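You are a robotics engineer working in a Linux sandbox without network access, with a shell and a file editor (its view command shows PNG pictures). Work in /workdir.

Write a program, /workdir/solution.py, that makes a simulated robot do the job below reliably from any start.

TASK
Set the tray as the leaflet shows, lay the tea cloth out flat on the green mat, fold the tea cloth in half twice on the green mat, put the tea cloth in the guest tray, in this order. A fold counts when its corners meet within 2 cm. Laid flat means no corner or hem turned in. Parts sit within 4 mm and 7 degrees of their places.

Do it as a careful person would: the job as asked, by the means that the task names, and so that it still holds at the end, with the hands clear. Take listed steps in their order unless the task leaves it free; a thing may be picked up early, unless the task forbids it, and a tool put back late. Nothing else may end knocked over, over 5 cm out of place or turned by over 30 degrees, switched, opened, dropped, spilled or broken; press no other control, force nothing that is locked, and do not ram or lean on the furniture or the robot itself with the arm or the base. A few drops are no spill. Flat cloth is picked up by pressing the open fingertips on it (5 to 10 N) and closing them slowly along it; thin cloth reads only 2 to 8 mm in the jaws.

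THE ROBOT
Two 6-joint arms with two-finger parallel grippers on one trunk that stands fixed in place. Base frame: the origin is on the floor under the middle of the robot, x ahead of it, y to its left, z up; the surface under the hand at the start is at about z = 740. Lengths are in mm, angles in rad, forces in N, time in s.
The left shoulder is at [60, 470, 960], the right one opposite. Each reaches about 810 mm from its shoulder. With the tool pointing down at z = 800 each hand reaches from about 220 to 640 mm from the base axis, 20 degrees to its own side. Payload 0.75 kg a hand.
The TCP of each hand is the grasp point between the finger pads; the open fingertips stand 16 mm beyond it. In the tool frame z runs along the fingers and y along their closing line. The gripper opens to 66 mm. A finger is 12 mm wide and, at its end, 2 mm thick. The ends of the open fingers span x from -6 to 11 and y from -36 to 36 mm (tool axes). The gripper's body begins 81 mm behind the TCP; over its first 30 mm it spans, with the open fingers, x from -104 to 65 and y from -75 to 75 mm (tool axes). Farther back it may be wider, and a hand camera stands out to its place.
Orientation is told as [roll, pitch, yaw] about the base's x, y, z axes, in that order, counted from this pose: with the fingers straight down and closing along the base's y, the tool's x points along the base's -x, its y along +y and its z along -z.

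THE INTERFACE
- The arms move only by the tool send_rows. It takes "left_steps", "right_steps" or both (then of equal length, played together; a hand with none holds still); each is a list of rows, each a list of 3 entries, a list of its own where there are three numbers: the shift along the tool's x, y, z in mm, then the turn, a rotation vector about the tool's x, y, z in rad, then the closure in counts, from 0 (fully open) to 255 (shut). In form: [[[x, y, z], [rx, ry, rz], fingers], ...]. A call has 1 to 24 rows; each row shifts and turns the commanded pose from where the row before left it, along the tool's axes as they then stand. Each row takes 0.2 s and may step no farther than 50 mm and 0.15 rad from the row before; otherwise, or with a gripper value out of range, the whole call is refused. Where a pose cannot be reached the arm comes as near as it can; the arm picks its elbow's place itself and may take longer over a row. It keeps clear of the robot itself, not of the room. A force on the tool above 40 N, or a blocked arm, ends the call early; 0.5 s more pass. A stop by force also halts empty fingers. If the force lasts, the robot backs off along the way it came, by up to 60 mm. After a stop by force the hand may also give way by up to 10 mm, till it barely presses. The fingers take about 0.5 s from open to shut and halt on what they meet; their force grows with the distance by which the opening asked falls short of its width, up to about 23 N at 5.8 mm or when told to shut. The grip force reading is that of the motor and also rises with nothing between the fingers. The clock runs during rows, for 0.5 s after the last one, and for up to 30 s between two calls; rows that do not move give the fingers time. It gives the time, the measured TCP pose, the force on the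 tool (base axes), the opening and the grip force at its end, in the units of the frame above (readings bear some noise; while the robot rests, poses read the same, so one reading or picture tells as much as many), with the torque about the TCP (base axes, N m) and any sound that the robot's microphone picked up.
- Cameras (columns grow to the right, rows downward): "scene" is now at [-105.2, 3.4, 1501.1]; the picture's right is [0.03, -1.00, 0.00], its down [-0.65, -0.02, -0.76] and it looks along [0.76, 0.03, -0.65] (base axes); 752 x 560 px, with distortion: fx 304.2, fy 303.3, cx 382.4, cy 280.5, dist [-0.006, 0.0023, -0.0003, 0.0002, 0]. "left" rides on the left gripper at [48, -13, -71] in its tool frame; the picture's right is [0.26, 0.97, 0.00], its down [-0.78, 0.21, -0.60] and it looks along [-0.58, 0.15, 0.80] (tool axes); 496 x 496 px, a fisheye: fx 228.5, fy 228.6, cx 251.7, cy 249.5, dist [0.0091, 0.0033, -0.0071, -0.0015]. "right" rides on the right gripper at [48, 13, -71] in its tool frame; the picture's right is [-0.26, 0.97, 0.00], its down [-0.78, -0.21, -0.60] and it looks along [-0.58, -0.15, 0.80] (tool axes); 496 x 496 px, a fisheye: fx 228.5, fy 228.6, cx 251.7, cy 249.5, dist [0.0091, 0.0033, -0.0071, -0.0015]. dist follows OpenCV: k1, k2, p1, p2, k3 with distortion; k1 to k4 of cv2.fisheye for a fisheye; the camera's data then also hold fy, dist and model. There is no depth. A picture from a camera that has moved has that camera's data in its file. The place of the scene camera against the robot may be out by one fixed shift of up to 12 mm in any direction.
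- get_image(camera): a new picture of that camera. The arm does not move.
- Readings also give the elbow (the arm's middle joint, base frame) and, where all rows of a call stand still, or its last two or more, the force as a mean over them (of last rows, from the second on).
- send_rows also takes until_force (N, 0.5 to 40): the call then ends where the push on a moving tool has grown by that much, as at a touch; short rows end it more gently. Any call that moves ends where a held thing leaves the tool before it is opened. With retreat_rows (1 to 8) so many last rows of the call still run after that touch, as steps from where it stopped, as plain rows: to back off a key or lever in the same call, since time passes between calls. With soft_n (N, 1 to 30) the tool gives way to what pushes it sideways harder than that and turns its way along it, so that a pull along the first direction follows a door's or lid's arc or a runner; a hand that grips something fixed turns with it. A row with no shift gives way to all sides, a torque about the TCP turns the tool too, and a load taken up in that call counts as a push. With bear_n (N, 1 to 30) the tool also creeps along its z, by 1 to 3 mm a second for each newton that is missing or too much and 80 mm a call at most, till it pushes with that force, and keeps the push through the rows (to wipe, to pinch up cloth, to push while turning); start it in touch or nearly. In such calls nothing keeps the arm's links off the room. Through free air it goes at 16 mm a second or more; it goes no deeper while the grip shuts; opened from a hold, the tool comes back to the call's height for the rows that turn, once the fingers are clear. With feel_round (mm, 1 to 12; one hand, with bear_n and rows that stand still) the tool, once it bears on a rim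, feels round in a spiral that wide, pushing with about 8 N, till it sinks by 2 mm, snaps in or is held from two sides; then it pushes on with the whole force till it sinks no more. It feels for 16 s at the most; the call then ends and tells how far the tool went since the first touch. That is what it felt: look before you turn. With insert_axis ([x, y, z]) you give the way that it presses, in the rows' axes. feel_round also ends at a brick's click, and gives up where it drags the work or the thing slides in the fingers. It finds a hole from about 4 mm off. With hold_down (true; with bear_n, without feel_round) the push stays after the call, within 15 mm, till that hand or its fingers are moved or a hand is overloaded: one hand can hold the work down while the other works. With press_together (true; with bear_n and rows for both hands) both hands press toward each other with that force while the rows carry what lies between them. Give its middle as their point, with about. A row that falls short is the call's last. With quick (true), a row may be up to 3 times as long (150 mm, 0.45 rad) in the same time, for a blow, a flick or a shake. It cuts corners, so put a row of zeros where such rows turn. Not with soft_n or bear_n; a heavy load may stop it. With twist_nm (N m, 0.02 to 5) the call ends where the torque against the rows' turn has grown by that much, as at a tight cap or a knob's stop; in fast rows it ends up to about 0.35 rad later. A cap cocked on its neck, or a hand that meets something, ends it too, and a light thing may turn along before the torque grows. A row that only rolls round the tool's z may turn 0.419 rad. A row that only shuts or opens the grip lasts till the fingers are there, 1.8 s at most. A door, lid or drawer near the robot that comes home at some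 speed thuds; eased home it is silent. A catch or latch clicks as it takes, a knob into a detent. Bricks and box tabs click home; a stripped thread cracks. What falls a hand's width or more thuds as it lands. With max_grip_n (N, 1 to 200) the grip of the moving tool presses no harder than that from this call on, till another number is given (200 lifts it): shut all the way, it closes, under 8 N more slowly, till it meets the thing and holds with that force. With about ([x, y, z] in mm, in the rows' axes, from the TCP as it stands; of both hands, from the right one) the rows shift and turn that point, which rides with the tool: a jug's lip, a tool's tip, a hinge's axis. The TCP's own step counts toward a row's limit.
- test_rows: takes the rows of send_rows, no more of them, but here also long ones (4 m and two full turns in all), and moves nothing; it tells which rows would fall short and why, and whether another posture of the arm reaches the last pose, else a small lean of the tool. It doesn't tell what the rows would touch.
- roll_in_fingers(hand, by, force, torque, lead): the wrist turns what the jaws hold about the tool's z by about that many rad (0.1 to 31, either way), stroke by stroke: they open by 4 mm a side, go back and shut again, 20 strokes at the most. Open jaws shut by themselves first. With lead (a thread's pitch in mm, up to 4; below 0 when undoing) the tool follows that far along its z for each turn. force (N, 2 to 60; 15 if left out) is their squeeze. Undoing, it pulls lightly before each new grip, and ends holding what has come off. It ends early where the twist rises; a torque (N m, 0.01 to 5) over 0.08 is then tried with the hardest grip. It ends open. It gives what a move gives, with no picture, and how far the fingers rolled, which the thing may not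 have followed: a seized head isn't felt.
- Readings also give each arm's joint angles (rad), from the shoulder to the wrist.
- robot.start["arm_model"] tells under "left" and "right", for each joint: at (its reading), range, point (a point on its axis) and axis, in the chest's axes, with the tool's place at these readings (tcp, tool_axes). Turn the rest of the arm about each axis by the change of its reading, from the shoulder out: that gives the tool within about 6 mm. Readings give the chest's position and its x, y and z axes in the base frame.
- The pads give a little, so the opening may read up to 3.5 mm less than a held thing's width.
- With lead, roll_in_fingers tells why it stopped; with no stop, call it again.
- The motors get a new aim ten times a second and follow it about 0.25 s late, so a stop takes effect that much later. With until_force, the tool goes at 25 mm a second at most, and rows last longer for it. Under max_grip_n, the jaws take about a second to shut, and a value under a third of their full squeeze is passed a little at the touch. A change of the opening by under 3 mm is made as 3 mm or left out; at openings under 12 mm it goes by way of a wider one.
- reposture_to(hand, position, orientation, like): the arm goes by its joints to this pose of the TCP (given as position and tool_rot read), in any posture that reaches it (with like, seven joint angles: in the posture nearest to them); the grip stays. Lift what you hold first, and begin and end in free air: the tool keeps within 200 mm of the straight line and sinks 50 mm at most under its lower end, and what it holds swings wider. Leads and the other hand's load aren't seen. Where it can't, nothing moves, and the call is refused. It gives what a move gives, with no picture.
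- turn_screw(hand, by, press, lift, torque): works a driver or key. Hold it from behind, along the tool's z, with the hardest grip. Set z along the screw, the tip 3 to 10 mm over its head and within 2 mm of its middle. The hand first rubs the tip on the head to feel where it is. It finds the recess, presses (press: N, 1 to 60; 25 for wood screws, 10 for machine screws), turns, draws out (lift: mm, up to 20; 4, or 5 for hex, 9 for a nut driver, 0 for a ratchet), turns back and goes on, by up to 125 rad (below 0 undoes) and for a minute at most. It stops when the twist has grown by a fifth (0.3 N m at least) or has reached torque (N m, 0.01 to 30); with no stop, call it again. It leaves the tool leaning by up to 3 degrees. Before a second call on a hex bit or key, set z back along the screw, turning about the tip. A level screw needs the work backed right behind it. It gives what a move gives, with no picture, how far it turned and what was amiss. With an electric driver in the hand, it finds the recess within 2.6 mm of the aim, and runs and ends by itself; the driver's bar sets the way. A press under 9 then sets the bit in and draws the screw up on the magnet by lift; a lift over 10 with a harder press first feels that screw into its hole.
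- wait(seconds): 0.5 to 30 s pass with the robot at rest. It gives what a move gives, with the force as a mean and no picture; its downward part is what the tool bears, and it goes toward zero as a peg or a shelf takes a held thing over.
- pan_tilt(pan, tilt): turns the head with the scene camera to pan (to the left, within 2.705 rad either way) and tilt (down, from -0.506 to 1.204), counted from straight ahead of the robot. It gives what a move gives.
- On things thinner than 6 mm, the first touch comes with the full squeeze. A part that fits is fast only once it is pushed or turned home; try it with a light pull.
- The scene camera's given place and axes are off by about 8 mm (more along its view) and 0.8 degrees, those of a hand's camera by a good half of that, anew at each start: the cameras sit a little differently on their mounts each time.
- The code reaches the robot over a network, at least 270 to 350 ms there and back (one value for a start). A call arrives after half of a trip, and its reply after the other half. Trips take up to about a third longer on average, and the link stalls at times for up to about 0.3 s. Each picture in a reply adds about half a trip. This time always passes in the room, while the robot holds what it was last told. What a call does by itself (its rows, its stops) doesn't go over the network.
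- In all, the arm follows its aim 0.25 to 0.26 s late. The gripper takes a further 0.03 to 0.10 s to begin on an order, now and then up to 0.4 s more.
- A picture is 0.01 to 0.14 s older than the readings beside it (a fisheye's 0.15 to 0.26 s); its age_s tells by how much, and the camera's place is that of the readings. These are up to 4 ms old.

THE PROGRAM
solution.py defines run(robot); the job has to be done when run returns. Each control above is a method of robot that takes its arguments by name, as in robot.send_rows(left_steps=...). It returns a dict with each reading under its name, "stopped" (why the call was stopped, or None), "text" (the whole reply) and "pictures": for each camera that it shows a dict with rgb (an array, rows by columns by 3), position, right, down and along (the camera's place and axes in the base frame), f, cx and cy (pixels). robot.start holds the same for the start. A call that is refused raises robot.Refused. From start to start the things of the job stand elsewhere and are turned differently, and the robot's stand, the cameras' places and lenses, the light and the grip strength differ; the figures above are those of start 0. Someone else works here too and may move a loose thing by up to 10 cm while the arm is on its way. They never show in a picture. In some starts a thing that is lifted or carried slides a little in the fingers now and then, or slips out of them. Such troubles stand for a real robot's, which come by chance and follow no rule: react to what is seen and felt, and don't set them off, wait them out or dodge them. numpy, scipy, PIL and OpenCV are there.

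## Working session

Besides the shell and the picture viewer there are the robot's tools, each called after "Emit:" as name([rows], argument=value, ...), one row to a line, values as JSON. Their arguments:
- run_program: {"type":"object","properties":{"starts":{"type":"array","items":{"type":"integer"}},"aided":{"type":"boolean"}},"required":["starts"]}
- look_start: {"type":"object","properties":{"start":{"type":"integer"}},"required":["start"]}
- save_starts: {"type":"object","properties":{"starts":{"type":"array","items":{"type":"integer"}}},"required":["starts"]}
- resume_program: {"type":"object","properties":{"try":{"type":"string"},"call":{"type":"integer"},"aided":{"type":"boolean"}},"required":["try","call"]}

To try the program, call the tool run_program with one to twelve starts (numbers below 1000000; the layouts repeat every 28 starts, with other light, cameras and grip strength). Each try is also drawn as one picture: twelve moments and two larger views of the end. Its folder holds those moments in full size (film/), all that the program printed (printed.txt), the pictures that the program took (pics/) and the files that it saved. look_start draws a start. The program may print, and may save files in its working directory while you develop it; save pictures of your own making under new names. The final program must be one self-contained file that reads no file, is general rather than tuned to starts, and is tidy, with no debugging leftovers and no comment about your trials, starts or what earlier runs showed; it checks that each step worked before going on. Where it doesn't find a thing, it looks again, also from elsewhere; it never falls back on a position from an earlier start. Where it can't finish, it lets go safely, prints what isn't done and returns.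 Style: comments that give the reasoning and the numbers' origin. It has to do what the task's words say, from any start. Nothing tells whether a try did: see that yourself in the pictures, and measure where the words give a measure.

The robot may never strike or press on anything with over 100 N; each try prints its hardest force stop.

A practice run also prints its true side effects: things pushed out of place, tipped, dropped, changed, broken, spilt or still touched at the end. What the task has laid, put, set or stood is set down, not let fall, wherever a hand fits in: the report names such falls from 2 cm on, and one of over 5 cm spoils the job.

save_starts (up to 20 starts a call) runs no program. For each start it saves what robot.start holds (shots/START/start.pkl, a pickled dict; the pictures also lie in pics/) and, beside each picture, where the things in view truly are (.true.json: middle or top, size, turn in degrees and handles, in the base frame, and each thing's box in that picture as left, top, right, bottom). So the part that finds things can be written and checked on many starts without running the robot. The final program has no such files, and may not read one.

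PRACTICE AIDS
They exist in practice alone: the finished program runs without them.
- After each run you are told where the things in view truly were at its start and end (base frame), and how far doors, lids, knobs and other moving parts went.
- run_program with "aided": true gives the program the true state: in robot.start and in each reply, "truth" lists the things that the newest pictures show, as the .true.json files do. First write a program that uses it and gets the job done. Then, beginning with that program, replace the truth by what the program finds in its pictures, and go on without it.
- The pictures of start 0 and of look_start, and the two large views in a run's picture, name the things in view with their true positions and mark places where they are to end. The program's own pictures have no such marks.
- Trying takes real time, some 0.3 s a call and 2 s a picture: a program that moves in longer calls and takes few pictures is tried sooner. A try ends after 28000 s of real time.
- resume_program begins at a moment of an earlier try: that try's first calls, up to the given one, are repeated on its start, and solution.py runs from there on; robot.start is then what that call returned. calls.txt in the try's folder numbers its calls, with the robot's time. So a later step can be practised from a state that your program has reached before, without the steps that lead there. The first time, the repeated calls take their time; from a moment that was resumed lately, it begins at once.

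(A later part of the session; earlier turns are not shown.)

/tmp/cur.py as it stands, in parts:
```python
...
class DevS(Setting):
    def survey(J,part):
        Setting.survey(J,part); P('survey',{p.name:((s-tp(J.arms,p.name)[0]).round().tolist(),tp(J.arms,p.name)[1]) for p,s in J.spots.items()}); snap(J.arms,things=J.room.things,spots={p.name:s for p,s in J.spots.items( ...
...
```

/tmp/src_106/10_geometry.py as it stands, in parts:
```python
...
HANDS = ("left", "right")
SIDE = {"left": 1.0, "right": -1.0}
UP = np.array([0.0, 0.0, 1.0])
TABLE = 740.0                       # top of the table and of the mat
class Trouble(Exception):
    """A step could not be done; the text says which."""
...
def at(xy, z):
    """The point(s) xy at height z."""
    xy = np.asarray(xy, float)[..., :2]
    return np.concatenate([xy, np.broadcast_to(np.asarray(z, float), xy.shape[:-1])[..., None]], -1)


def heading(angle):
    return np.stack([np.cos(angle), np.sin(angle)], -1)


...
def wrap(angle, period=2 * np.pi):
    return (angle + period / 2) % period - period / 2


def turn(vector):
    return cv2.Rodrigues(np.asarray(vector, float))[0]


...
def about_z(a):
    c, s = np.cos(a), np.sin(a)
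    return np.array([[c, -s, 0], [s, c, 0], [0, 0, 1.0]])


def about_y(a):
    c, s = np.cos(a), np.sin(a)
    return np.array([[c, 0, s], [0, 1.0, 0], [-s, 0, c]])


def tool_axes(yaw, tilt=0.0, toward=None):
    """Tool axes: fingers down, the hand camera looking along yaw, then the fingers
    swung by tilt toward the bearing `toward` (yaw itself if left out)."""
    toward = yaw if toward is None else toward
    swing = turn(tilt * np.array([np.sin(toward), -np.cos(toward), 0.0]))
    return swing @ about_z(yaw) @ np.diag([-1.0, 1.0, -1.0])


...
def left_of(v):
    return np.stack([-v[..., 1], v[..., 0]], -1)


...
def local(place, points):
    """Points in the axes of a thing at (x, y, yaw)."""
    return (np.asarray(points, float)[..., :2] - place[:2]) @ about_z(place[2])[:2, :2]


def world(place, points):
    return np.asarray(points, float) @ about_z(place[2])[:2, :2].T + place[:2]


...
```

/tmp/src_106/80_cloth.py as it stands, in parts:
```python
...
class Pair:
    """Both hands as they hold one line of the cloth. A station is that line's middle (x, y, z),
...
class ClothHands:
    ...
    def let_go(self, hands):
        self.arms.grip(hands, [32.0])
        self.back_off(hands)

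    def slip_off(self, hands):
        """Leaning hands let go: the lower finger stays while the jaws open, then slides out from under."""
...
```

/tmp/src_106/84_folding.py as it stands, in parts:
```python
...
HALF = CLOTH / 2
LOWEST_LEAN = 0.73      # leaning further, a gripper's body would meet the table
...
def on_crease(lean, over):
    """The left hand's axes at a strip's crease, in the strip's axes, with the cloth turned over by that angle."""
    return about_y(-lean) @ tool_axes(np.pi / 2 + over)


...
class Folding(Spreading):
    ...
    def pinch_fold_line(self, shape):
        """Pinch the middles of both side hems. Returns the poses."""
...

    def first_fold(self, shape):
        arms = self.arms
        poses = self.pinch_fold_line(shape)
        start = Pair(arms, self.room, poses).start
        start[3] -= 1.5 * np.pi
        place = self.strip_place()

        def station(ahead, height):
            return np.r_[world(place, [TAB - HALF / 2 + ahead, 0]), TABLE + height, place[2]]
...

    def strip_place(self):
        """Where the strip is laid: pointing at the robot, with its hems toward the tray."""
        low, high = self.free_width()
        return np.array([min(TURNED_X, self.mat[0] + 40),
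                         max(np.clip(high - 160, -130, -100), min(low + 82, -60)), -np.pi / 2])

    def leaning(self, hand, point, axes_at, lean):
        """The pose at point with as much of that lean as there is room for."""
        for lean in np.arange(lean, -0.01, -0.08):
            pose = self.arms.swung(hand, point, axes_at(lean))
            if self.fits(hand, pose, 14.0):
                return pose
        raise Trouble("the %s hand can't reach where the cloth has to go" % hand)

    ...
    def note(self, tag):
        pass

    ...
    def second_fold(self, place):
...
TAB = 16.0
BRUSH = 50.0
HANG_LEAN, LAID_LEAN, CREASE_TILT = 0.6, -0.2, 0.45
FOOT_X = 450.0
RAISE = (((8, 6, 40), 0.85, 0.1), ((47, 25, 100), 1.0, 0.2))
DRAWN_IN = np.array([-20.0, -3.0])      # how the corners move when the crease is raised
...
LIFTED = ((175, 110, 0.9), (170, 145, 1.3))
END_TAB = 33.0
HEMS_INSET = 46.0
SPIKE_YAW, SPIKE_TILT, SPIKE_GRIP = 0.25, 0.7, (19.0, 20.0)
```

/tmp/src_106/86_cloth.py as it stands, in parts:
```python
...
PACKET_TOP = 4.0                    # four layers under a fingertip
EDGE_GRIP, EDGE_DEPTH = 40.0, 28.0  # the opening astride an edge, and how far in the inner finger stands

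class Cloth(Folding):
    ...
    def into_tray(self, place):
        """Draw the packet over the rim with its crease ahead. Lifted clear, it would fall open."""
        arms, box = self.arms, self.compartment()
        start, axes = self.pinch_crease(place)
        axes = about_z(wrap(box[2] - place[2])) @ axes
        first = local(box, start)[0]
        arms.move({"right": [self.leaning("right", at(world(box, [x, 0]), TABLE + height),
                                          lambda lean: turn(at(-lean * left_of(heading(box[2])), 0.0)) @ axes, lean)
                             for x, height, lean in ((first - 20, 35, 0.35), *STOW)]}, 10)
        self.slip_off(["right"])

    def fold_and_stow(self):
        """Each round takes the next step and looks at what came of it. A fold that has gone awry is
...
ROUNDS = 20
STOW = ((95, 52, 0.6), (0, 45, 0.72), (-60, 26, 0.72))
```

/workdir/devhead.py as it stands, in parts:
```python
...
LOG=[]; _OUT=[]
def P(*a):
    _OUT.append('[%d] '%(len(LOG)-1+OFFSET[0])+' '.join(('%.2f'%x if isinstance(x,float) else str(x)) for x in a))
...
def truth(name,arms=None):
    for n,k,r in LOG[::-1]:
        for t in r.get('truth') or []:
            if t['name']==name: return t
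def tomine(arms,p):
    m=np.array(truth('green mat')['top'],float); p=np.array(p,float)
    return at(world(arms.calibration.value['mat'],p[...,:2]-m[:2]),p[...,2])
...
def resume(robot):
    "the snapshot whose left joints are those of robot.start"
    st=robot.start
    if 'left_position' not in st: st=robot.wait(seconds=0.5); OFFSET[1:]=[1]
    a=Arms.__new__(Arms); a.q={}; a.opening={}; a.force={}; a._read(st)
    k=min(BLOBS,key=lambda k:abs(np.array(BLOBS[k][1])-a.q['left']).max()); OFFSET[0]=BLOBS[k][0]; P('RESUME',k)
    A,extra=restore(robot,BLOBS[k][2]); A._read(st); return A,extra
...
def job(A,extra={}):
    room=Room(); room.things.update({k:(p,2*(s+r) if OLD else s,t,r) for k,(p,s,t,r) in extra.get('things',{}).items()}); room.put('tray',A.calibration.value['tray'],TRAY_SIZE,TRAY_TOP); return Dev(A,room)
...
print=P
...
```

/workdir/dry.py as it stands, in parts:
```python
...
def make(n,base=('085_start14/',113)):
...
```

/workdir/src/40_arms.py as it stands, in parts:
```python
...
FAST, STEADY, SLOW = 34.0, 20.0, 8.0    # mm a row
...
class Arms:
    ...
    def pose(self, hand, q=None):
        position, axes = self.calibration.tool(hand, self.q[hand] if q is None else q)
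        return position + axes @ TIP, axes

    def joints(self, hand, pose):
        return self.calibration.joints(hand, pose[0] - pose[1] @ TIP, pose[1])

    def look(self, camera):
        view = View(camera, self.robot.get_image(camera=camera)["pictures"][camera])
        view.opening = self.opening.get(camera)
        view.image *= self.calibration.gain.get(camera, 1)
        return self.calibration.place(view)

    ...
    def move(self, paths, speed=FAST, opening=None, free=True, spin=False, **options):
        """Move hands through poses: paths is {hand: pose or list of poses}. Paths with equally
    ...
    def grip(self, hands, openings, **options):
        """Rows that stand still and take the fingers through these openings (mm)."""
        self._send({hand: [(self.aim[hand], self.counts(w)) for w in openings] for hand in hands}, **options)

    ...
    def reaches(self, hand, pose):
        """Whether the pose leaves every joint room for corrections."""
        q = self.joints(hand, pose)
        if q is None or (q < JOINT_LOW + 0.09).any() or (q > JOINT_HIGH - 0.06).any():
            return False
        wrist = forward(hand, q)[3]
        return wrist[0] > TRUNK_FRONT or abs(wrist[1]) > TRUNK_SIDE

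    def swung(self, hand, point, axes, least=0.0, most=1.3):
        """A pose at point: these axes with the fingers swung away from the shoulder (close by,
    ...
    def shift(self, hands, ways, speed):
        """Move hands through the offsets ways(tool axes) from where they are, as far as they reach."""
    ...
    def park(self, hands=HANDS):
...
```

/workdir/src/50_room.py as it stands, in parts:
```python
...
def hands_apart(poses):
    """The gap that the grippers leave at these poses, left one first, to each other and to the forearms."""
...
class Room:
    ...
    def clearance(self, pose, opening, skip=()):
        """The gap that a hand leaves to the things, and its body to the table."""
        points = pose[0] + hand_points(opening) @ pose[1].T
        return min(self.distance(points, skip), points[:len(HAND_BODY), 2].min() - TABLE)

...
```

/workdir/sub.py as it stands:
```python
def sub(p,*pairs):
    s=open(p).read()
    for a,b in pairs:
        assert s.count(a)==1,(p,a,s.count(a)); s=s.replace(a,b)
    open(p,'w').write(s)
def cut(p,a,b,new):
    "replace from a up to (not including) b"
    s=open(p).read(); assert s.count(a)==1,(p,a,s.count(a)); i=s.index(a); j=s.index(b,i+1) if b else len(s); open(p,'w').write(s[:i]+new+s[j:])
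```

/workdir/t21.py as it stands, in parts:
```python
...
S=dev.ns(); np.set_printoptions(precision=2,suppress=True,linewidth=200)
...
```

View /workdir/v/a.png

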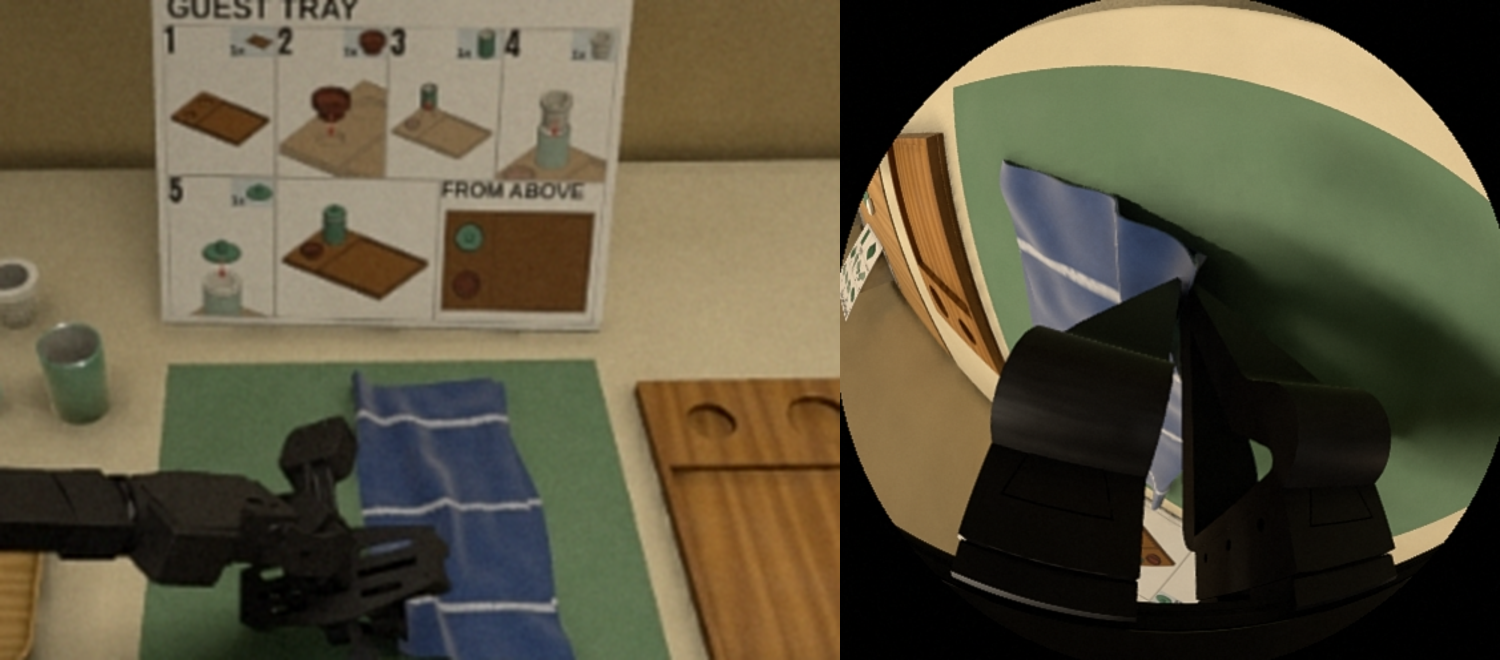

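```bash
cd /workdir; python3 - <<'E'
from sub import *
cut('src/84_folding.py','    def first_fold(self, shape):','    def strip_place(self):','''    def hanging(self, place, span, stations):
        """The hands' paths with the fold line; see LAY."""
        paths = {hand: [] for hand in HANDS}
        for ahead, aside, height, twist, *leans in stations:
            middle = np.r_[world(place, [TAB - HALF / 2 + ahead, aside]), place[2] + twist]
            for hand, lean, over in zip(HANDS, leans, (0.0, np.pi)):
                axes = about_z(middle[2]) @ turn([CREASE_TILT[hand] * min(leans[0], 1), 0, 0]) @ on_crease(lean, over)
                paths[hand].append(self.arms.swung(hand, at(world(middle, [0, -SIDE[hand] * span / 2]), TABLE + height), axes))
        if not all(paths["left"] + paths["right"]):
            raise Trouble("the hands can't reach where the strip has to go")
        return paths

    def lift_fold_line(self, shape, place):
        arms = self.arms
        *middle, angle, span = Pair(arms, self.room, self.pinch_fold_line(shape)).start
        # Straight up first, so that both halves are drawn in alike.
        lifted = np.r_[local(place, middle) + [HALF / 2 - TAB, 0], 165, wrap(angle + np.pi / 2 - place[2]), 0, 0]
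        arms.move(self.hanging(place, span, [lifted]), 14)
        arms.move(self.hanging(place, span, np.linspace(lifted, LAY[0], 5)[1:]), STEADY)
        return span

    def first_fold(self, shape):
        place = self.strip_place()
        return self.lay_strip(place, self.lift_fold_line(shape, place))

    def lay_strip(self, place, span):
        arms = self.arms
        arms.grip(HANDS, [0] * 3)       # the swinging dies away
        arms.move(self.hanging(place, span, LAY[1:]), 10)
        # By now the halves cling to each other, and the far hand is at the end of its reach.
        arms.grip(["right"], [32.0])
        arms.shift(["right"], lambda axes: (14 * UP, [0, -25, 50], [0, -130, 110]), 14)
        arms.park(["right"])
        arms.move({"left": self.leaning("left", at(world(place, [TAB - HALF / 2 + 16, -span / 2]), TABLE + 18),
                                        lambda lean: about_z(place[2]) @ on_crease(lean, 0.0), LOWEST_LEAN)}, 10)
        self.note("laid")
        return place

''')
sub('src/84_folding.py',('''BRUSH = 50.0
HANG_LEAN, LAID_LEAN, CREASE_TILT = 0.6, -0.2, 0.45
''','''CREASE_TILT = {"left": 0.15, "right": 0.55}
def lay(L0=1.3, L1=1.1, brush=30, twist=0.0, R0=0.3, ahead=(170, 170, 141, 112, 87, 64, 42)):
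    s = np.array([1, 1, 0.75, 0.45, 0.2, 0, 0])
    return np.c_[ahead, -brush * s, (175, 152, 137, 123, 104, 80, 55), twist * s, L0 + (L1 - L0) * np.array([0, 0, 0, 0, .2, .6, 1]), R0 + (0.05 - R0) * np.array([0, 0, 0, 0, .2, .6, 1])]
LAY = lay()
'''),('RAISE = (((8, 6, 40), 0.85, 0.1), ((47, 25, 100), 1.0, 0.2))','RAISE = (((5, 6, 30), 0.85, 0.1), ((36, 25, 92), 1.0, 0.2))'))
sub('src/86_cloth.py',('EDGE_GRIP, EDGE_DEPTH = 40.0, 28.0','EDGE_GRIP, EDGE_DEPTH = 50.0, 38.0'))
E
cat > exp/e73.py <<'E'
def pairs(A,tag):
    A.look('scene'); LOG[-1][1]['survey']=tag; t=truth('tea cloth'); C=tomine(A,t['own_corners']); top,bot=IDX
    d=C[top]-C[bot]
    P(tag,[A.pose(h)[0].round().astype(int).tolist() for h in HANDS],'top-bot near',d[0].round().astype(int).tolist(),'far',d[1].round().astype(int).tolist(),'bot',C[bot].round().astype(int).tolist(),t['top_z'])
IDX=[None,None]
@harness
def run(robot):
    global LAY
    A,extra=resume(robot); J=job(A,extra); shape=J.survey(); J.last='first_'
    C=tomine(A,truth('tea cloth')['own_corners']); near=np.argsort(C[:,0])[:2]; far=np.argsort(C[:,0])[2:]
    IDX[:]=[list(near[np.argsort(-C[near,1])]),list(far[np.argsort(-C[far,1])])]
    place=J.strip_place(); LAY=lay(**VARS[0]); span=J.lift_fold_line(shape,place)
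    for v in VARS:
        P('VAR',v); L=lay(**v)
        try:
            if v is not VARS[0]: A.move(J.hanging(place,span,[np.r_[100,0,170,0,L[3,4:]],L[0]]),18)
            A.grip(HANDS,[0]*3); A.move(J.hanging(place,span,L[1:]),10); pairs(A,'end')
        except Trouble as t: P('trouble',t)
    LAY=lay(); A.move(J.hanging(place,span,[np.r_[100,0,170,0,LAY[3,4:]],LAY[0]]),18)
    J.lay_strip(place,span); pairs(A,'laid'); J.second_fold(place)
    J.spread=J.first_fold=J.second_fold=lambda *a:None
    J.fold_and_stow()
E
cat > /tmp/vars.txt <<'E'
VARS=[dict(L0=1.,L1=.9,brush=0),dict(L0=1.,L1=.9),dict(),dict(brush=60),dict(twist=.2,brush=0),dict(twist=-.2,brush=0),dict(ahead=(200,200,165,130,98,68,42)),dict(ahead=(150,150,125,103,84,67,50)),dict(brush=-20)]
E
cat > t53.py <<'E'
from dry import *
import dry; dry.f=1; dry.tray=2
exec(open('/tmp/vars.txt').read())
J=make(14); place=J.strip_place()
for v in VARS:
    p=J.hanging(place,264,S.lay(**v)); print(v,[int(S.hands_apart(x)) for x in zip(p['left'],p['right'])],[np.round(x[1][:2,2],2).tolist() for x in p['right'][::2]])
E
python3 t53.py; python3 dry.py '(14,2,7,23)' | grep -v "left'"; ./b.sh e73 "OLD=True;LIMIT=620;PICS=();$(cat /tmp/vars.txt)" 085_start14:87
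```

```text
{'L0': 1.0, 'L1': 0.9, 'brush': 0} [20, 20, 20, 20, 22, 28, 36] [[0.5, -0.3], [0.5, -0.3], [0.5, -0.25], [0.5, -0.03]]
{'L0': 1.0, 'L1': 0.9} [20, 20, 20, 20, 22, 28, 36] [[0.5, -0.3], [0.5, -0.3], [0.5, -0.25], [0.5, -0.03]]
{} [25, 25, 25, 25, 29, 38, 48] [[0.5, -0.3], [0.5, -0.3], [0.51, -0.25], [0.52, -0.05]]
{'brush': 60} [25, 25, 25, 25, 29, 38, 48] [[0.5, -0.3], [0.5, -0.3], [0.51, -0.25], [0.52, -0.05]]
{'twist': 0.2, 'brush': 0} [30, 28, 25, 25, 29, 38, 48] [[0.55, -0.19], [0.54, -0.22], [0.52, -0.23], [0.52, -0.05]]
{'twist': -0.2, 'brush': 0} [25, 25, 25, 25, 29, 38, 48] [[0.43, -0.39], [0.45, -0.37], [0.5, -0.27], [0.52, -0.05]]
{'ahead': (200, 200, 165, 130, 98, 68, 42)} [25, 25, 25, 25, 29, 38, 48] [[0.5, -0.3], [0.5, -0.3], [0.51, -0.25], [0.52, -0.05]]
{'ahead': (150, 150, 125, 103, 84, 67, 50)} [25, 25, 25, 25, 29, 38, 48] [[0.5, -0.3], [0.5, -0.3], [0.51, -0.25], [0.52, -0.05]]
{'brush': -20} [25, 25, 25, 25, 29, 38, 48] [[0.5, -0.3], [0.5, -0.3], [0.51, -0.25], [0.52, -0.05]]
14 [465. -70.] 400 -100.0 [[[-0.0, -0.66], [-0.59, 0.32]], [[-0.01, 0.66]]]
2 [415.  80.] 310 -60.0 [[[-0.0, -0.66], [-0.41, 0.22]], [[-0.02, 0.66]]]
7 [515. -70.] 400 -100.0 [[[-0.01, -0.66], [-0.48, 0.4]], [[-0.01, 0.66]]]
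23 [ 415. -170.] 346 -130.0 [("the left hand can't reach where the cloth has to go", ['f2:37', 'second_fold:2308', 'page:2291', 'leaning:2226']), [[-0.01, 0.66]]]
```

Emit:
resume_program(try="085_start14", call=87, aided=true)

```text
start 14: the program ran to its end; ended at 534 s after 122 calls; force stops 0; side effects: none; picture: runs/108_start14/film.png
truly, at the start (base frame, mm): drip bowl middle [545.0, 394.0, 755.0], turned 175.0 degrees; tea mug middle [604.0, 204.0, 777.0], turned -75.0 degrees; tea infuser middle [726.0, 281.0, 764.0], turned 142.0 degrees; mug lid middle [609.0, 306.0, 754.0], turned -152.0 degrees; tea cloth middle [392.0, 307.0, 760.0], its own corners [[312.0, 383.0, 750.0], [327.0, 214.0, 749.0], [462.0, 222.0, 745.0], [467.0, 399.0, 745.0]], 32% lying open; green mat top [465.0, -70.0, 740.0], turned -90.0 degrees; tray top [413.0, -400.0, 746.0], turned -90.0 degrees; bamboo basket middle [394.0, 307.0, 755.0], turned -87.0 degrees
truly, at the end (base frame, mm): drip bowl middle [545.0, 394.0, 755.0], turned 175.0 degrees; tea mug middle [604.0, 204.0, 777.0], turned -75.0 degrees; tea infuser middle [726.0, 281.0, 764.0], turned 142.0 degrees; mug lid middle [609.0, 306.0, 754.0], turned -152.0 degrees; tea cloth middle [399.0, -410.0, 752.0], its own corners [[446.0, -313.0, 751.0], [473.0, -346.0, 752.0], [467.0, -333.0, 747.0], [459.0, -343.0, 758.0]], 28% lying open; green mat top [465.0, -70.0, 740.0], turned -90.0 degrees; tray top [413.0, -400.0, 746.0], turned -90.0 degrees; guest tray middle [460.0, -400.0, 748.0], turned 180.0 degrees; bamboo basket middle [394.0, 307.0, 755.0], turned -87.0 degrees
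```

```bash
cd /workdir; grep -v SNAP runs/108_start14/out.txt | cut -c1-220
```

```text
[87] RESUME 085_start14:87
[89] SURVEY in t 205 area 0.96 lack 0.8 1.00 749.00 [[301, 99, 741], [310, -199, 741], [601, -196, 744], [601, 100, 743]] [298, 296, 300, 291, 421, 417]
[93] aim off [0.6, 0.3]
[95] press ('l', 'x 0.1 y -0.7 z 0.8 roll -0.2 tilt 0 F 5 up -2') ('r', 'x 2.6 y -0.8 z 1.5 roll 0.2 tilt 0 F 8 up -2')
[98] pinched [2.3, 2.3] [[329.0, 103.0, 741.0], [336.0, -196.0, 741.0], [575.0, -195.0, 744.0], [567.0, 104.0, 743.0]]
[101] {'left': np.float64(-5.2132929237687335), 'right': np.float64(3.504913658137056)}
[104] VAR {'L0': 1.0, 'L1': 0.9, 'brush': 0}
[107] end [[343, -83, 794], [605, -82, 797]] top-bot near [-7, -6, 0] far [-12, -13, 6] bot [[334, -185, 741], [633, -159, 741]] 816.00
[107] VAR {'L0': 1.0, 'L1': 0.9}
[111] end [[340, -85, 793], [606, -87, 795]] top-bot near [-7, -3, 0] far [-11, -12, 5] bot [[329, -182, 741], [629, -166, 741]] 814.00
[111] VAR {}
[115] end [[342, -84, 790], [607, -85, 796]] top-bot near [-10, 2, 0] far [-13, -11, 6] bot [[330, -182, 741], [630, -169, 741]] 815.00
[115] VAR {'brush': 60}
[119] end [[342, -85, 791], [607, -85, 796]] top-bot near [-11, 4, 0] far [-13, -10, 6] bot [[330, -180, 741], [630, -169, 741]] 816.00
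[119] VAR {'twist': 0.2, 'brush': 0}
[123] end [[341, -84, 793], [608, -84, 799]] top-bot near [-12, 3, 0] far [-14, -16, 6] bot [[339, -193, 741], [636, -150, 741]] 818.00
[123] VAR {'twist': -0.2, 'brush': 0}
[127] end [[343, -83, 793], [608, -84, 800]] top-bot near [-12, 5, 0] far [-14, -12, 6] bot [[330, -172, 741], [630, -169, 741]] 819.00
[127] VAR {'ahead': (200, 200, 165, 130, 98, 68, 42)}
[131] end [[343, -83, 790], [609, -83, 801]] top-bot near [-11, 3, 0] far [-13, -11, 6] bot [[337, -195, 741], [636, -169, 741]] 820.00
[131] VAR {'ahead': (150, 150, 125, 103, 84, 67, 50)}
[135] end [[343, -91, 795], [607, -91, 797]] top-bot near [-10, 2, 0] far [-13, -12, 6] bot [[329, -169, 741], [629, -157, 741]] 816.00
[135] VAR {'brush': -20}
[139] end [[343, -84, 791], [605, -87, 795]] top-bot near [-12, 2, 0] far [-14, -13, 6] bot [[338, -193, 741], [636, -159, 741]] 814.00
[148] laid tips [[342, -59, 761], [290, -639, 983]] w [2.3, 32.3] C [[319, -178, 741], [618, -170, 746], [630, -160, 741], [330, -181, 741]] [299, 301, 11, 16] 770.00
[149] laid [[342, -59, 761], [290, -639, 983]] top-bot near [-11, 3, 0] far [-12, -10, 5] bot [[330, -181, 741], [630, -160, 741]] 770.00
[149] > second_fold
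[151] raised tips [[366, -94, 849], [290, -640, 984]] w [2.3, 32.3] C [[316, -158, 748], [615, -171, 745], [627, -161, 741], [327, -163, 744]] [299, 300, 12, 16] 858.00
[156] under tips [[368, -95, 855], [354, -148, 761]] w [2.3, 66.0] C [[315, -154, 752], [612, -171, 745], [624, -161, 741], [325, -157, 746]] [297, 299, 10, 16] 863.00
[159] shut tips [[369, -95, 857], [355, -147, 761]] w [2.3, 2.5] C [[313, -147, 758], [607, -172, 744], [618, -164, 741], [324, -146, 749]] [295, 295, 11, 14] 865.00
[166] foot goal [ 450.  -100.    -1.6] seen [ 451.6 -119.4   -1.8] -1.75 true [[282, -173, 900], [428, -195, 745], [441, -188, 741], [277, -173, 891]] [148, 165, 5, 15]
[170] down tips [[429, -53, 752], [410, -155, 752]] w [2.2, 2.5] C [[415, -175, 773], [427, -194, 745], [439, -188, 741], [402, -179, 768]] [22, 38, 14, 13] 777.00
[179] SURVEY second_fold t 450 area 0.25 box 160 157 0.27 763.00 [[458, -178, 746], [428, -194, 745], [440, -188, 741], [442, -181, 749]] [34, 7, 16, 13, 21, 19]
[179] packet [ 387.  -113.5   -0.1] (array([160.8, 157.4]), 1.01568104668546) in tray [204.7 -53.4] [366.7 106.6]
[179] > slide_packet
[188] SURVEY slide_packet t 483 area 0.26 box 160 168 0.28 763.00 [[476, -37, 746], [495, -68, 746], [488, -56, 741], [479, -53, 749]] [36, 9, 16, 14, 22, 22]
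[188] packet [ 416.3 -115.5    1.6] (array([160.5, 168.8]), 1.0300931171355523) in tray [200.7 -85.4] [368.7  76.4]
[188] > into_tray
[195] press ('r', 'x -0.2 y -0.3 z 1.3 roll 4.7 tilt 5 F 8 up 3')
[199] tab tips [[291, 637, 984], [417, -163, 760]] w [59.2, 3.0] C [[471, -37, 745], [490, -66, 745], [483, -54, 741], [472, -56, 754]] [35, 11, 19, 14] 795.00
[202] down tips [[290, 637, 984], [413, -460, 765]] w [59.2, 3.0] C [[445, -314, 751], [473, -346, 751], [466, -333, 747], [458, -343, 758]] [43, 13, 32, 15] 791.00
[209] SURVEY into_tray t 533 area 0.27 box 153 179 0.28 773.00 [[446, -313, 751], [473, -346, 752], [467, -333, 747], [459, -343, 758]] [43, 13, 33, 14, 29, 14]
[209] packet None (array([153.6, 179.2]), 1.0662175162605527) in tray [-105.3  -87.2] [80.7 83.6]
[209] Traceback (most recent call last):
  File "solution.py", line 2489, in go
    try: f(Rec(robot))
         ~^^^^^^^^^^^^
  File "solution.py", line 2633, in run
    J.fold_and_stow()
    ~~~~~~~~~~~~~~~^^
  File "solution.py", line 2432, in fold_and_stow
    place, box = self.packet(shape, yaw), self.compartment()
                 ~~~~~~~~~~~^^^^^^^^^^^^
  File "solution.py", line 2538, in packet
    if r is None and STOP: raise TimeoutError
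                           ^^^^^^^^^^^^^^^^^^
TimeoutError

[209] real 762.56
```

```bash
cd /workdir
cat > t54.py <<'E'
from dry import *
import dry; dry.f=1; dry.tray=2
J=make(14); a=J.arms
def pose(hand,x,y,z,lean,tilt,flip):
    over=np.pi*((hand=='right')!=flip)
    return np.array([x,y,740.+z]),S.about_z(-np.pi/2)@S.about_y(-lean)@S.turn([tilt,0,0])@S.tool_axes(np.pi/2+over)
def ok(hand,p): return a.reaches(hand,p) and J.room.clearance(p,2.,['tray','basket'])>2
for fl in (False,True):
  for xf in (565,607):
    for y,z in ((-260,150),(-210,150),(-210,120),(-160,120),(-140,75),(-95,75)):
        best=None
        for ll in (.85,1.0,1.15,1.3):
            Ls=[(tl,p) for tl in (-.2,0,.2,.4,.6) for p in [pose('left',xf-266,y,z,ll,tl,fl)] if ok('left',p)]
            if Ls: break
        for lr in np.arange(.9,-.3,-.1):
            c=[(int(S.hands_apart([pl,p])),tl,tr,fr) for fr in (False,True) for tr in (.2,.35,.5,.65,.8) for p in [pose('right',xf,y,z,lr,tr,fr)] if ok('right',p) for tl,pl in Ls]
            c=[x for x in c if x[0]>5]
            if c: best=(round(lr,1),min(c,key=lambda x:x[2]-x[0]/1000)); break
        print('flipL',fl,xf,y,z,'left',ll,best,Ls and np.round(a.joints('left',Ls[0][1]),1))
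E
python3 t54.py
```

```text
flipL False 565 -260 150 left 1.0 (np.float64(0.9), (7, 0.4, 0.35, True)) [-1.2  1.1  0.7 -0.2  0.4 -1.2]
flipL False 565 -210 150 left 0.85 (np.float64(0.7), (11, 0.4, 0.35, False)) [-1.1  0.9  0.8 -0.5  0.7 -0.8]
flipL False 565 -210 120 left 0.85 (np.float64(0.7), (17, 0.4, 0.35, False)) [-1.1  1.   0.8 -0.6  0.6 -0.8]
flipL False 565 -160 120 left 0.85 (np.float64(0.4), (32, 0, 0.35, True)) [-1.   0.9  1.  -0.9  0.8 -0.4]
flipL False 565 -140 75 left 0.85 (np.float64(0.4), (13, 0, 0.5, True)) [-1.   0.9  1.2 -1.   0.7 -0.2]
flipL False 565 -95 75 left 0.85 (np.float64(0.3), (20, 0, 0.5, True)) [-1.   0.8  1.4 -1.2  0.7 -0. ]
flipL False 607 -260 150 left 1.3 None []
flipL False 607 -210 150 left 0.85 (np.float64(0.6), (17, 0.6, 0.5, False)) [-1.1  1.   0.8 -0.3  0.5 -1.1]
flipL False 607 -210 120 left 0.85 (np.float64(0.7), (12, 0.6, 0.5, False)) [-1.1  1.1  0.6 -0.6  0.7 -0.8]
flipL False 607 -160 120 left 0.85 (np.float64(0.6), (12, 0.6, 0.65, False)) [-1.   1.   0.8 -0.8  0.9 -0.5]
flipL False 607 -140 75 left 0.85 (np.float64(0.3), (20, 0, 0.5, True)) [-0.9  1.   1.  -1.   0.8 -0.3]
flipL False 607 -95 75 left 0.85 (np.float64(0.2), (9, 0, 0.65, True)) [-0.9  0.9  1.3 -1.1  0.8 -0.1]
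flipL True 565 -260 150 left 1.0 (np.float64(0.9), (19, 0.4, 0.35, False)) [-1.2  1.1  0.7 -0.2  0.4  1.9]
flipL True 565 -210 150 left 0.85 (np.float64(0.8), (14, 0.4, 0.5, False)) [-1.1  0.9  0.8 -0.5  0.6  2.3]
flipL True 565 -210 120 left 0.85 (np.float64(0.9), (9, 0.4, 0.5, False)) [-1.1  1.1  0.6 -0.7  0.9  2.5]
flipL True 565 -160 120 left 0.85 (np.float64(0.6), (8, 0, 0.5, True)) [-1.   0.9  1.1 -0.9  0.8  2.7]
flipL True 565 -140 75 left 1.0 (np.float64(0.6), (15, 0, 0.65, True)) [-1.1  0.8  1.4 -1.7  0.4 -2.7]
flipL True 565 -95 75 left 1.0 (np.float64(0.4), (33, 0, 0.65, True)) [-0.9  0.8  1.5 -1.5  0.7 -2.8]
flipL True 607 -260 150 left 1.3 None []
flipL True 607 -210 150 left 0.85 (np.float64(0.7), (8, 0.6, 0.5, False)) [-1.1  1.1  0.6 -0.5  0.8  2.3]
flipL True 607 -210 120 left 0.85 (np.float64(0.8), (13, 0.6, 0.65, False)) [-1.1  1.1  0.6 -0.6  0.7  2.4]
flipL True 607 -160 120 left 0.85 (np.float64(0.7), (7, 0.6, 0.8, True)) [-1.   1.   0.9 -0.9  0.9  2.7]
flipL True 607 -140 75 left 1.15 (np.float64(0.6), (13, 0.2, 0.8, True)) [-0.9  1.   1.2 -1.6  0.8 -2.8]
flipL True 607 -95 75 left 1.0 (np.float64(0.3), (27, 0.2, 0.8, True)) [-0.9  0.8  1.5 -1.7  0.5 -2.7]
```

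```bash
cd /workdir; python3 - <<'E'
from sub import *
cut('src/84_folding.py','    def hanging(self, place, span, stations):','    def strip_place(self):','''    def hanging(self, place, span, stations, hands=HANDS):
        """The hands' paths with the fold line. A station is how far it is ahead of the crease's place
        and aside of it, its height, its turn, and the share of their lean that the hands have."""
        paths = {hand: [] for hand in hands}
        for (ahead, aside, height, twist, share), hand in product(stations, hands):
            middle = np.r_[world(place, [TAB - HALF / 2 + ahead, aside]), place[2] + twist]
            lean, tilt = share * LAYING_LEAN[hand]
            axes = about_z(middle[2]) @ about_y(-lean) @ tool_axes(SIDE[hand] * np.pi / 2, tilt, np.pi / 2)
            paths[hand].append(self.arms.swung(hand, at(world(middle, [0, -SIDE[hand] * span / 2]), TABLE + height), axes))
        if not all(map(all, paths.values())):
            raise Trouble("the hands can't reach where the strip has to go")
        return paths

    def first_fold(self, shape):
        arms, place = self.arms, self.strip_place()
        *middle, angle, span = Pair(arms, self.room, self.pinch_fold_line(shape)).start
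        # Straight up first, so that both halves are drawn in alike.
        lifted = np.r_[local(place, middle) + [HALF / 2 - TAB, 0], 165, wrap(angle + np.pi / 2 - place[2]), 0]
        arms.move(self.hanging(place, span, [lifted]), 14)
        self.note("lifted")
        arms.move(self.hanging(place, span, np.linspace(lifted, LAY[0], 5)[1:]), STEADY)
        arms.grip(HANDS, [0] * 3)       # the swinging dies away
        arms.move(self.hanging(place, span, LAY[1:RELEASE]), 10)
        self.note("brushed")
        arms.grip(["right"], [20.0, 32.0])
        arms.shift(["right"], lambda axes: (22 * UP, [0, -30, 50], [0, -130, 90]), 10)
        self.note("released")
        arms.park(["right"])
        paths = self.hanging(place, span, LAY[RELEASE:], ["left"])
        paths["left"].append(self.leaning("left", at(world(place, [TAB - HALF / 2 + 16, -span / 2]), TABLE + 18),
                                          lambda lean: about_z(place[2]) @ on_crease(lean, 0.0), LOWEST_LEAN))
        arms.move(paths, 10)
        self.note("laid")
        return place

''')
cut('src/84_folding.py','CREASE_TILT = {','FOOT_X =','''LAYING_LEAN = {"left": np.array([0.95, 0.3]), "right": np.array([0.45, 0.5])}
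LAY = np.array([[ahead, 0, height, 0, 1] for ahead, height in ((185, 175), (185, 152), (152, 136), (120, 121), (92, 104), (64, 80), (42, 55))])
RELEASE = 4
''')
sub('src/84_folding.py',('END_TAB = 33.0\nHEMS_INSET = 46.0','END_TAB = 40.0\nHEMS_INSET = 49.0'))
sub('src/86_cloth.py',('((first - 20, 35, 0.35), *STOW)]}, 10)\n        self.slip_off(["right"])','((first - 20, 35, -0.1), *STOW)]}, 10)\n        self.note("stowed")\n        self.let_go(["right"])'),
('''        arms.move({"right": [self.leaning("right", at(world(box, [x, 0]), TABLE + height),
                                          lambda lean: turn(at(-lean * left_of(heading(box[2])), 0.0)) @ axes, lean)
''','''        arms.move({"right": [arms.swung("right", at(world(box, [x, 0]), TABLE + height),
                                        turn(at(-lean * left_of(heading(box[2])), 0.0)) @ axes)
'''),
('STOW = ((95, 52, 0.6), (0, 45, 0.72), (-60, 26, 0.72))','STOW = ((95, 48, -0.2), (0, 42, -0.2), (-60, 20, -0.2))'))
E
grep -n "HEMS_INSET" src/84_folding.py; cat > t53.py <<'E'
from dry import *
import dry; dry.f=1; dry.tray=2
for n in (14,2):
    J=make(n); place=J.strip_place()
    p=J.hanging(place,264,S.LAY[:5]); print([int(S.hands_apart(x)) for x in zip(p['left'],p['right'])],[np.round(x[1][:2,2],2).tolist() for x in p['right']],[np.round(x[1][:2,2],2).tolist() for x in p['left']])
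E
python3 t53.py; python3 dry.py '(14,2,7)' | grep -v "left'"
```

```text
199:            left, right = at(world(foot, [[HEMS_INSET - span, -distance], [HEMS_INSET, -distance]]), TABLE + height)
245:HEMS_INSET = 49.0
[27, 32, 26, 15, 38] [[0.48, -0.38], [0.48, -0.38], [0.48, -0.38], [0.48, -0.38], [0.54, -0.34]] [[0.3, -0.78], [0.3, -0.78], [0.28, -0.75], [0.27, -0.71], [0.33, -0.84]]
[26, 27, 17, 6, -4] [[0.48, -0.38], [0.48, -0.38], [0.48, -0.38], [0.52, -0.36], [0.61, -0.29]] [[0.29, -0.76], [0.28, -0.74], [0.26, -0.69], [0.24, -0.65], [0.22, -0.62]]
14 [465. -70.] 400 -100.0 [[[-0.0, -0.66], [-0.59, 0.32]], [[0.01, 0.0], [-0.02, -0.2]]]
2 [415.  80.] 310 -60.0 [[[-0.0, -0.66], [-0.41, 0.22]], [[-0.02, -0.01], [0.01, -0.19]]]
7 [515. -70.] 400 -100.0 [[[-0.01, -0.66], [-0.5, 0.39]], [[-0.02, -0.01], [-0.02, -0.2]]]
```

```bash
cd /workdir; sed -i 's/HEMS_INSET = 49.0/HEMS_INSET = 48.0/' src/84_folding.py; ./b.sh e71 'OLD=True;LIMIT=420;PICS=()' 085_start14:87
```

```text
(no output)
```

Emit:
resume_program(try="085_start14", call=87, aided=true)

```text
start 14: the program ran to its end; ended at 460 s after 100 calls; force stops 0; side effects: none; picture: runs/109_start14/film.png
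truly, at the start (base frame, mm): drip bowl middle [545.0, 394.0, 755.0], turned 175.0 degrees; tea mug middle [604.0, 204.0, 777.0], turned -75.0 degrees; tea infuser middle [726.0, 281.0, 764.0], turned 142.0 degrees; mug lid middle [609.0, 306.0, 754.0], turned -152.0 degrees; tea cloth middle [392.0, 307.0, 760.0], its own corners [[312.0, 383.0, 750.0], [327.0, 214.0, 749.0], [462.0, 222.0, 745.0], [467.0, 399.0, 745.0]], 32% lying open; green mat top [465.0, -70.0, 740.0], turned -90.0 degrees; tray top [413.0, -400.0, 746.0], turned -90.0 degrees; bamboo basket middle [394.0, 307.0, 755.0], turned -87.0 degrees
truly, at the end (base frame, mm): drip bowl middle [545.0, 394.0, 755.0], turned 175.0 degrees; tea mug middle [604.0, 204.0, 777.0], turned -75.0 degrees; tea infuser middle [726.0, 281.0, 764.0], turned 142.0 degrees; mug lid middle [609.0, 306.0, 754.0], turned -152.0 degrees; tea cloth middle [565.0, -54.0, 750.0], its own corners [[521.0, 87.0, 743.0], [526.0, -203.0, 741.0], [540.0, -179.0, 748.0], [547.0, 83.0, 741.0]], 39% lying open; green mat top [465.0, -70.0, 740.0], turned -90.0 degrees; tray top [413.0, -400.0, 746.0], turned -90.0 degrees; guest tray middle [460.0, -400.0, 748.0], turned 180.0 degrees; bamboo basket middle [394.0, 307.0, 755.0], turned -87.0 degrees
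```

```bash
cd /workdir; grep -v SNAP runs/109_start14/out.txt | cut -c1-220 | head -50
```

```text
[87] RESUME 085_start14:87
[89] SURVEY in t 205 area 0.96 lack 0.8 1.00 749.00 [[301, 99, 741], [310, -199, 741], [601, -196, 744], [601, 100, 743]] [298, 296, 300, 291, 421, 417]
[89] > first_fold
[93] aim off [0.1, 0.3]
[97] press ('l', 'x -1.5 y 3.0 z 0.9 roll 0.3 tilt 0 F 6 up -6') ('r', 'x 1.3 y -1.0 z 1.5 roll 0.0 tilt 0 F 7 up -2')
[101] press ('l', 'x -0.4 y 0.4 z 0.8 roll -0.1 tilt 0 F 8 up -5')
[106] press ('l', 'x -2.1 y 2.7 z 1.1 roll 0.8 tilt 0 F 6 up -7')
[109] pinched [2.3, 2.3] [[332.0, 102.0, 741.0], [338.0, -195.0, 741.0], [574.0, -193.0, 744.0], [564.0, 106.0, 743.0]]
[112] {'left': np.float64(-7.078464347263974), 'right': np.float64(2.1704088894854863)}
[114] lifted tips [[450, 80, 906], [456, -183, 905]] w [2.3, 2.3] C [[445, 107, 771], [458, -191, 770], [463, -193, 769], [457, 104, 776]] [298, 297, 12, 5] 919.00
[119] brushed tips [[344, -160, 856], [606, -160, 866]] w [2.2, 2.0] C [[327, -209, 741], [624, -177, 741], [625, -175, 741], [325, -193, 741]] [299, 301, 16, 2] 884.00
[122] released tips [[343, -160, 857], [607, -290, 950]] w [2.2, 32.0] C [[298, -217, 743], [592, -196, 741], [600, -169, 741], [302, -200, 747]] [295, 300, 17, 28] 867.00
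[129] laid tips [[339, -59, 763], [290, -640, 987]] w [2.2, 32.0] C [[268, -172, 741], [561, -189, 741], [567, -162, 741], [281, -167, 741]] [293, 286, 14, 28] 774.00
[129] > second_fold
[131] raised tips [[364, -94, 850], [290, -640, 988]] w [2.0, 32.0] C [[298, -116, 741], [560, -190, 741], [566, -163, 741], [309, -118, 741]] [272, 261, 11, 28] 861.00
[134] > recover the hands would touch each other
[134] trying again: the hands would touch each other
[140] SURVEY recover t 331 area 0.29 box 264 145 0.31 780.00 [[307, -111, 741], [559, -192, 741], [567, -164, 741], [315, -115, 741]] [265, 257, 9, 29, 265, 256]
[140] > hang_and_lay True True {'left': [306.0, -112.0], 'right': [551.0, -194.0]}
[151] pinched [5.0, 3.1] [[316.0, -101.0, 742.0], [556.0, -188.0, 764.0], [545.0, -179.0, 743.0], [323.0, -106.0, 741.0]]
[154] STOP stopped in row 5 (left hand): the force on the tool changed by as much as was asked; the commanded pose now li
[165] SURVEY hang_and_lay t 399 area 0.38 box 140 292 0.39 771.00 [[335, 91, 741], [329, -192, 761], [362, -188, 747], [343, 76, 744]] [283, 265, 17, 33, 280, 268]
[165] > hang_and_lay False True {'left': [424.0, 80.0], 'right': [441.0, -206.0]}
[177] pinched [2.8, 2.9] [[323.0, 89.0, 741.0], [352.0, -201.0, 746.0], [380.0, -187.0, 753.0], [334.0, 81.0, 741.0]]
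[187] SURVEY hang_and_lay t 459 area 0.37 box 137 290 0.39 774.00 [[521, 87, 743], [526, -203, 741], [540, -179, 748], [547, 83, 741]] [290, 262, 26, 28, 267, 287]
[187] Traceback (most recent call last):
  File "solution.py", line 2485, in go
    try: f(Rec(robot))
         ~^^^^^^^^^^^^
  File "solution.py", line 2610, in run
    A,extra=resume(robot); J=job(A,extra); J.fold_and_stow()
                                           ~~~~~~~~~~~~~~~^^
  File "solution.py", line 2425, in fold_and_stow
    self.second_fold(self.first_fold(self.spread()))
                                     ~~~~~~~~~~~^^
  File "solution.py", line 1821, in spread
    shape = self.survey()
  File "solution.py", line 2515, in survey
    if J.arms.reply['time']>globals().get('LIMIT',1e9): raise TimeoutError
                                                        ^^^^^^^^^^^^^^^^^^
TimeoutError

[187] real 519.45
```

```bash
cd /workdir
python3 - <<'E'
from sub import *
cut('src/84_folding.py','    def hanging(self, place, span, stations, hands=HANDS):','    def strip_place(self):','''    def hanging(self, place, span, stations):
        """The hands' paths with the fold line; the stations are like those of LAY."""
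        paths = {hand: [] for hand in HANDS}
        for ahead, aside, height, twist, *leans in stations:
            middle = np.r_[world(place, [TAB - HALF / 2 + ahead, aside]), place[2] + twist]
            for hand, lean, over in zip(HANDS, leans, (0.0, np.pi)):
                tilt = CREASE_TILT[hand] * min(leans[0] / 0.7, 1)
                axes = about_z(middle[2]) @ turn([tilt, 0, 0]) @ on_crease(lean, over)
                paths[hand].append(self.arms.swung(hand, at(world(middle, [0, -SIDE[hand] * span / 2]), TABLE + height), axes))
        if not all(paths["left"] + paths["right"]):
            raise Trouble("the hands can't reach where the strip has to go")
        return paths

    def first_fold(self, shape):
        arms, place = self.arms, self.strip_place()
        *middle, angle, span = Pair(arms, self.room, self.pinch_fold_line(shape)).start
        # Straight up first, so that both halves are drawn in alike.
        lifted = np.r_[local(place, middle) + [HALF / 2 - TAB, 0], 165, wrap(angle + np.pi / 2 - place[2]), 0, 0]
        arms.move(self.hanging(place, span, [lifted]), 14)
        self.note("lifted")
        arms.move(self.hanging(place, span, np.linspace(lifted, LAY[0], 5)[1:]), STEADY)
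        arms.grip(HANDS, [0] * 3)       # the swinging dies away
        arms.move(self.hanging(place, span, LAY[1:]), 10)
        # By now the halves cling to each other, and the far hand is at the end of its reach.
        arms.grip(["right"], [32.0])
        arms.shift(["right"], lambda axes: (16 * UP, [0, -25, 50], [0, -130, 110]), 14)
        arms.park(["right"])
        arms.move({"left": self.leaning("left", at(world(place, [TAB - HALF / 2 + 16, -span / 2]), TABLE + 18),
                                        lambda lean: about_z(place[2]) @ on_crease(lean, 0.0), LOWEST_LEAN)}, 10)
        self.note("laid")
        return place

''')
cut('src/84_folding.py','LAYING_LEAN = {','FOOT_X =','''CREASE_TILT = {"left": 0.2, "right": 0.55}
LAY = np.array([[175, -15, 175, 0, 1.0, 0.35], [175, -15, 152, 0, 1.0, 0.35], [146, -15, 137, 0, 1.0, 0.35], [116, -15, 123, 0, 1.0, 0.35],
                [88, -15, 106, 0, 0.92, 0.3], [62, -12, 87, 0, 0.82, 0.2], [46, -6, 70, 0, 0.75, 0.1], [34, 0, 50, 0, 0.7, 0.0]])
''')
E
sed -i 's/S.LAY\[:5\]/S.LAY/' t53.py; python3 t53.py; python3 dry.py | grep -v "left'"
```

```text
[18, 19, 19, 19, 17, 21, 27, 29] [[0.49, -0.34], [0.49, -0.34], [0.49, -0.34], [0.49, -0.34], [0.5, -0.3], [0.51, -0.2], [0.52, -0.1], [0.52, 0.0]] [[0.11, -0.84], [0.11, -0.84], [0.11, -0.84], [0.11, -0.84], [0.12, -0.8], [0.14, -0.73], [0.15, -0.68], [0.14, -0.62]]
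[19, 20, 20, 19, 15, 8, 9, 15] [[0.49, -0.34], [0.49, -0.34], [0.49, -0.34], [0.49, -0.34], [0.54, -0.27], [0.55, -0.17], [0.58, -0.05], [0.58, 0.05]] [[0.11, -0.84], [0.11, -0.84], [0.11, -0.84], [0.11, -0.84], [0.12, -0.8], [0.11, -0.67], [0.12, -0.62], [0.12, -0.58]]
0 [465.  30.] 388 -88.0 [[[-0.0, -0.66], [-0.59, 0.32]], [[0.01, 0.0], [0.01, -0.2]]]
1 [465. -70.] 400 -100.0 [[[-0.0, -0.66], [-0.59, 0.32]], [[0.01, 0.0], [-0.02, -0.2]]]
2 [415.  80.] 310 -60.0 [[[-0.0, -0.66], [-0.41, 0.22]], [[-0.02, -0.01], [0.01, -0.19]]]
3 [465. -70.] 396 -100.0 [[[-0.0, -0.66], [-0.59, 0.32]], [[0.01, 0.0], [-0.02, -0.2]]]
4 [465. -70.] 400 -100.0 [[[-0.0, -0.66], [-0.59, 0.32]], [[0.01, 0.0], [-0.02, -0.2]]]
5 [465. -70.] 374 -100.0 [[[0.01, -0.62], [-0.59, 0.32]], [[0.01, 0.0], [-0.02, -0.2]]]
6 [465.  30.] 338 -88.0 [[[-0.0, -0.66], [-0.59, 0.32]], [[0.01, 0.0], [0.01, -0.2]]]
7 [515. -70.] 400 -100.0 [[[-0.01, -0.66], [-0.5, 0.39]], [[-0.02, -0.01], [-0.02, -0.2]]]
8 [465. -70.] 326 -104.0 [[[-0.04, -0.27], [-0.59, 0.32]], [[0.01, 0.0], [-0.02, -0.2]]]
9 [465.  30.] 394 -88.0 [[[-0.0, -0.66], [-0.59, 0.32]], [[0.01, 0.0], [0.01, -0.2]]]
10 [465.  30.] 346 -88.0 [[[-0.0, -0.66], [-0.59, 0.32]], [[0.01, 0.0], [0.01, -0.2]]]
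11 [465. -70.] 386 -100.0 [[[-0.0, -0.66], [-0.59, 0.32]], [[0.01, 0.0], [-0.02, -0.2]]]
12 [465. -70.] 368 -100.0 [[[0.1, -0.61], [-0.59, 0.32]], [[0.01, 0.0], [-0.02, -0.2]]]
13 [465. -70.] 400 -100.0 [[[-0.0, -0.66], [-0.59, 0.32]], [[0.01, 0.0], [-0.02, -0.2]]]
14 [465. -70.] 400 -100.0 [[[-0.0, -0.66], [-0.59, 0.32]], [[0.01, 0.0], [-0.02, -0.2]]]
15 [ 415. -120.] 400 -100.0 [[[-0.0, -0.66], [-0.59, 0.32]], [[0.01, 0.0], [-0.02, -0.2]]]
16 [465.  30.] 352 -88.0 [[[-0.0, -0.66], [-0.59, 0.32]], [[0.01, 0.0], [0.01, -0.2]]]
17 [465. -20.] 388 -100.0 [[[-0.0, -0.66], [-0.59, 0.32]], [[0.01, 0.0], [-0.02, -0.2]]]
18 [465.  30.] 400 -88.0 [[[-0.0, -0.66], [-0.59, 0.32]], [[0.01, 0.0], [0.01, -0.2]]]
19 [465. -70.] 352 -100.0 [[[-0.04, -0.27], [-0.59, 0.32]], [[0.01, 0.0], [-0.02, -0.2]]]
20 [465. -70.] 400 -100.0 [[[-0.0, -0.66], [-0.59, 0.32]], [[0.01, 0.0], [-0.02, -0.2]]]
21 [465. -70.] 400 -100.0 [[[-0.0, -0.66], [-0.59, 0.32]], [[0.01, 0.0], [-0.02, -0.2]]]
22 [465.  30.] 400 -88.0 [[[-0.0, -0.66], [-0.59, 0.32]], [[0.01, 0.0], [0.01, -0.2]]]
23 [ 415. -170.] 346 -130.0 [("the left hand can't reach where the cloth has to go", ['f2:37', 'second_fold:2302', 'page:2285', 'leaning:2220'])]
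24 [465. -70.] 338 -100.0 [[[-0.04, -0.27], [-0.59, 0.32]], [[0.01, 0.0], [-0.02, -0.2]]]
25 [ 415. -120.] 374 -106.0 [[[-0.06, -0.25], [-0.59, 0.32]], [[0.01, 0.0], [-0.02, -0.2]]]
26 [465. -70.] 400 -100.0 [[[-0.0, -0.66], [-0.59, 0.32]], [[0.01, 0.0], [-0.02, -0.2]]]
27 [465. -70.] 388 -100.0 [[[-0.0, -0.66], [-0.59, 0.32]], [[0.01, 0.0], [-0.02, -0.2]]]
```

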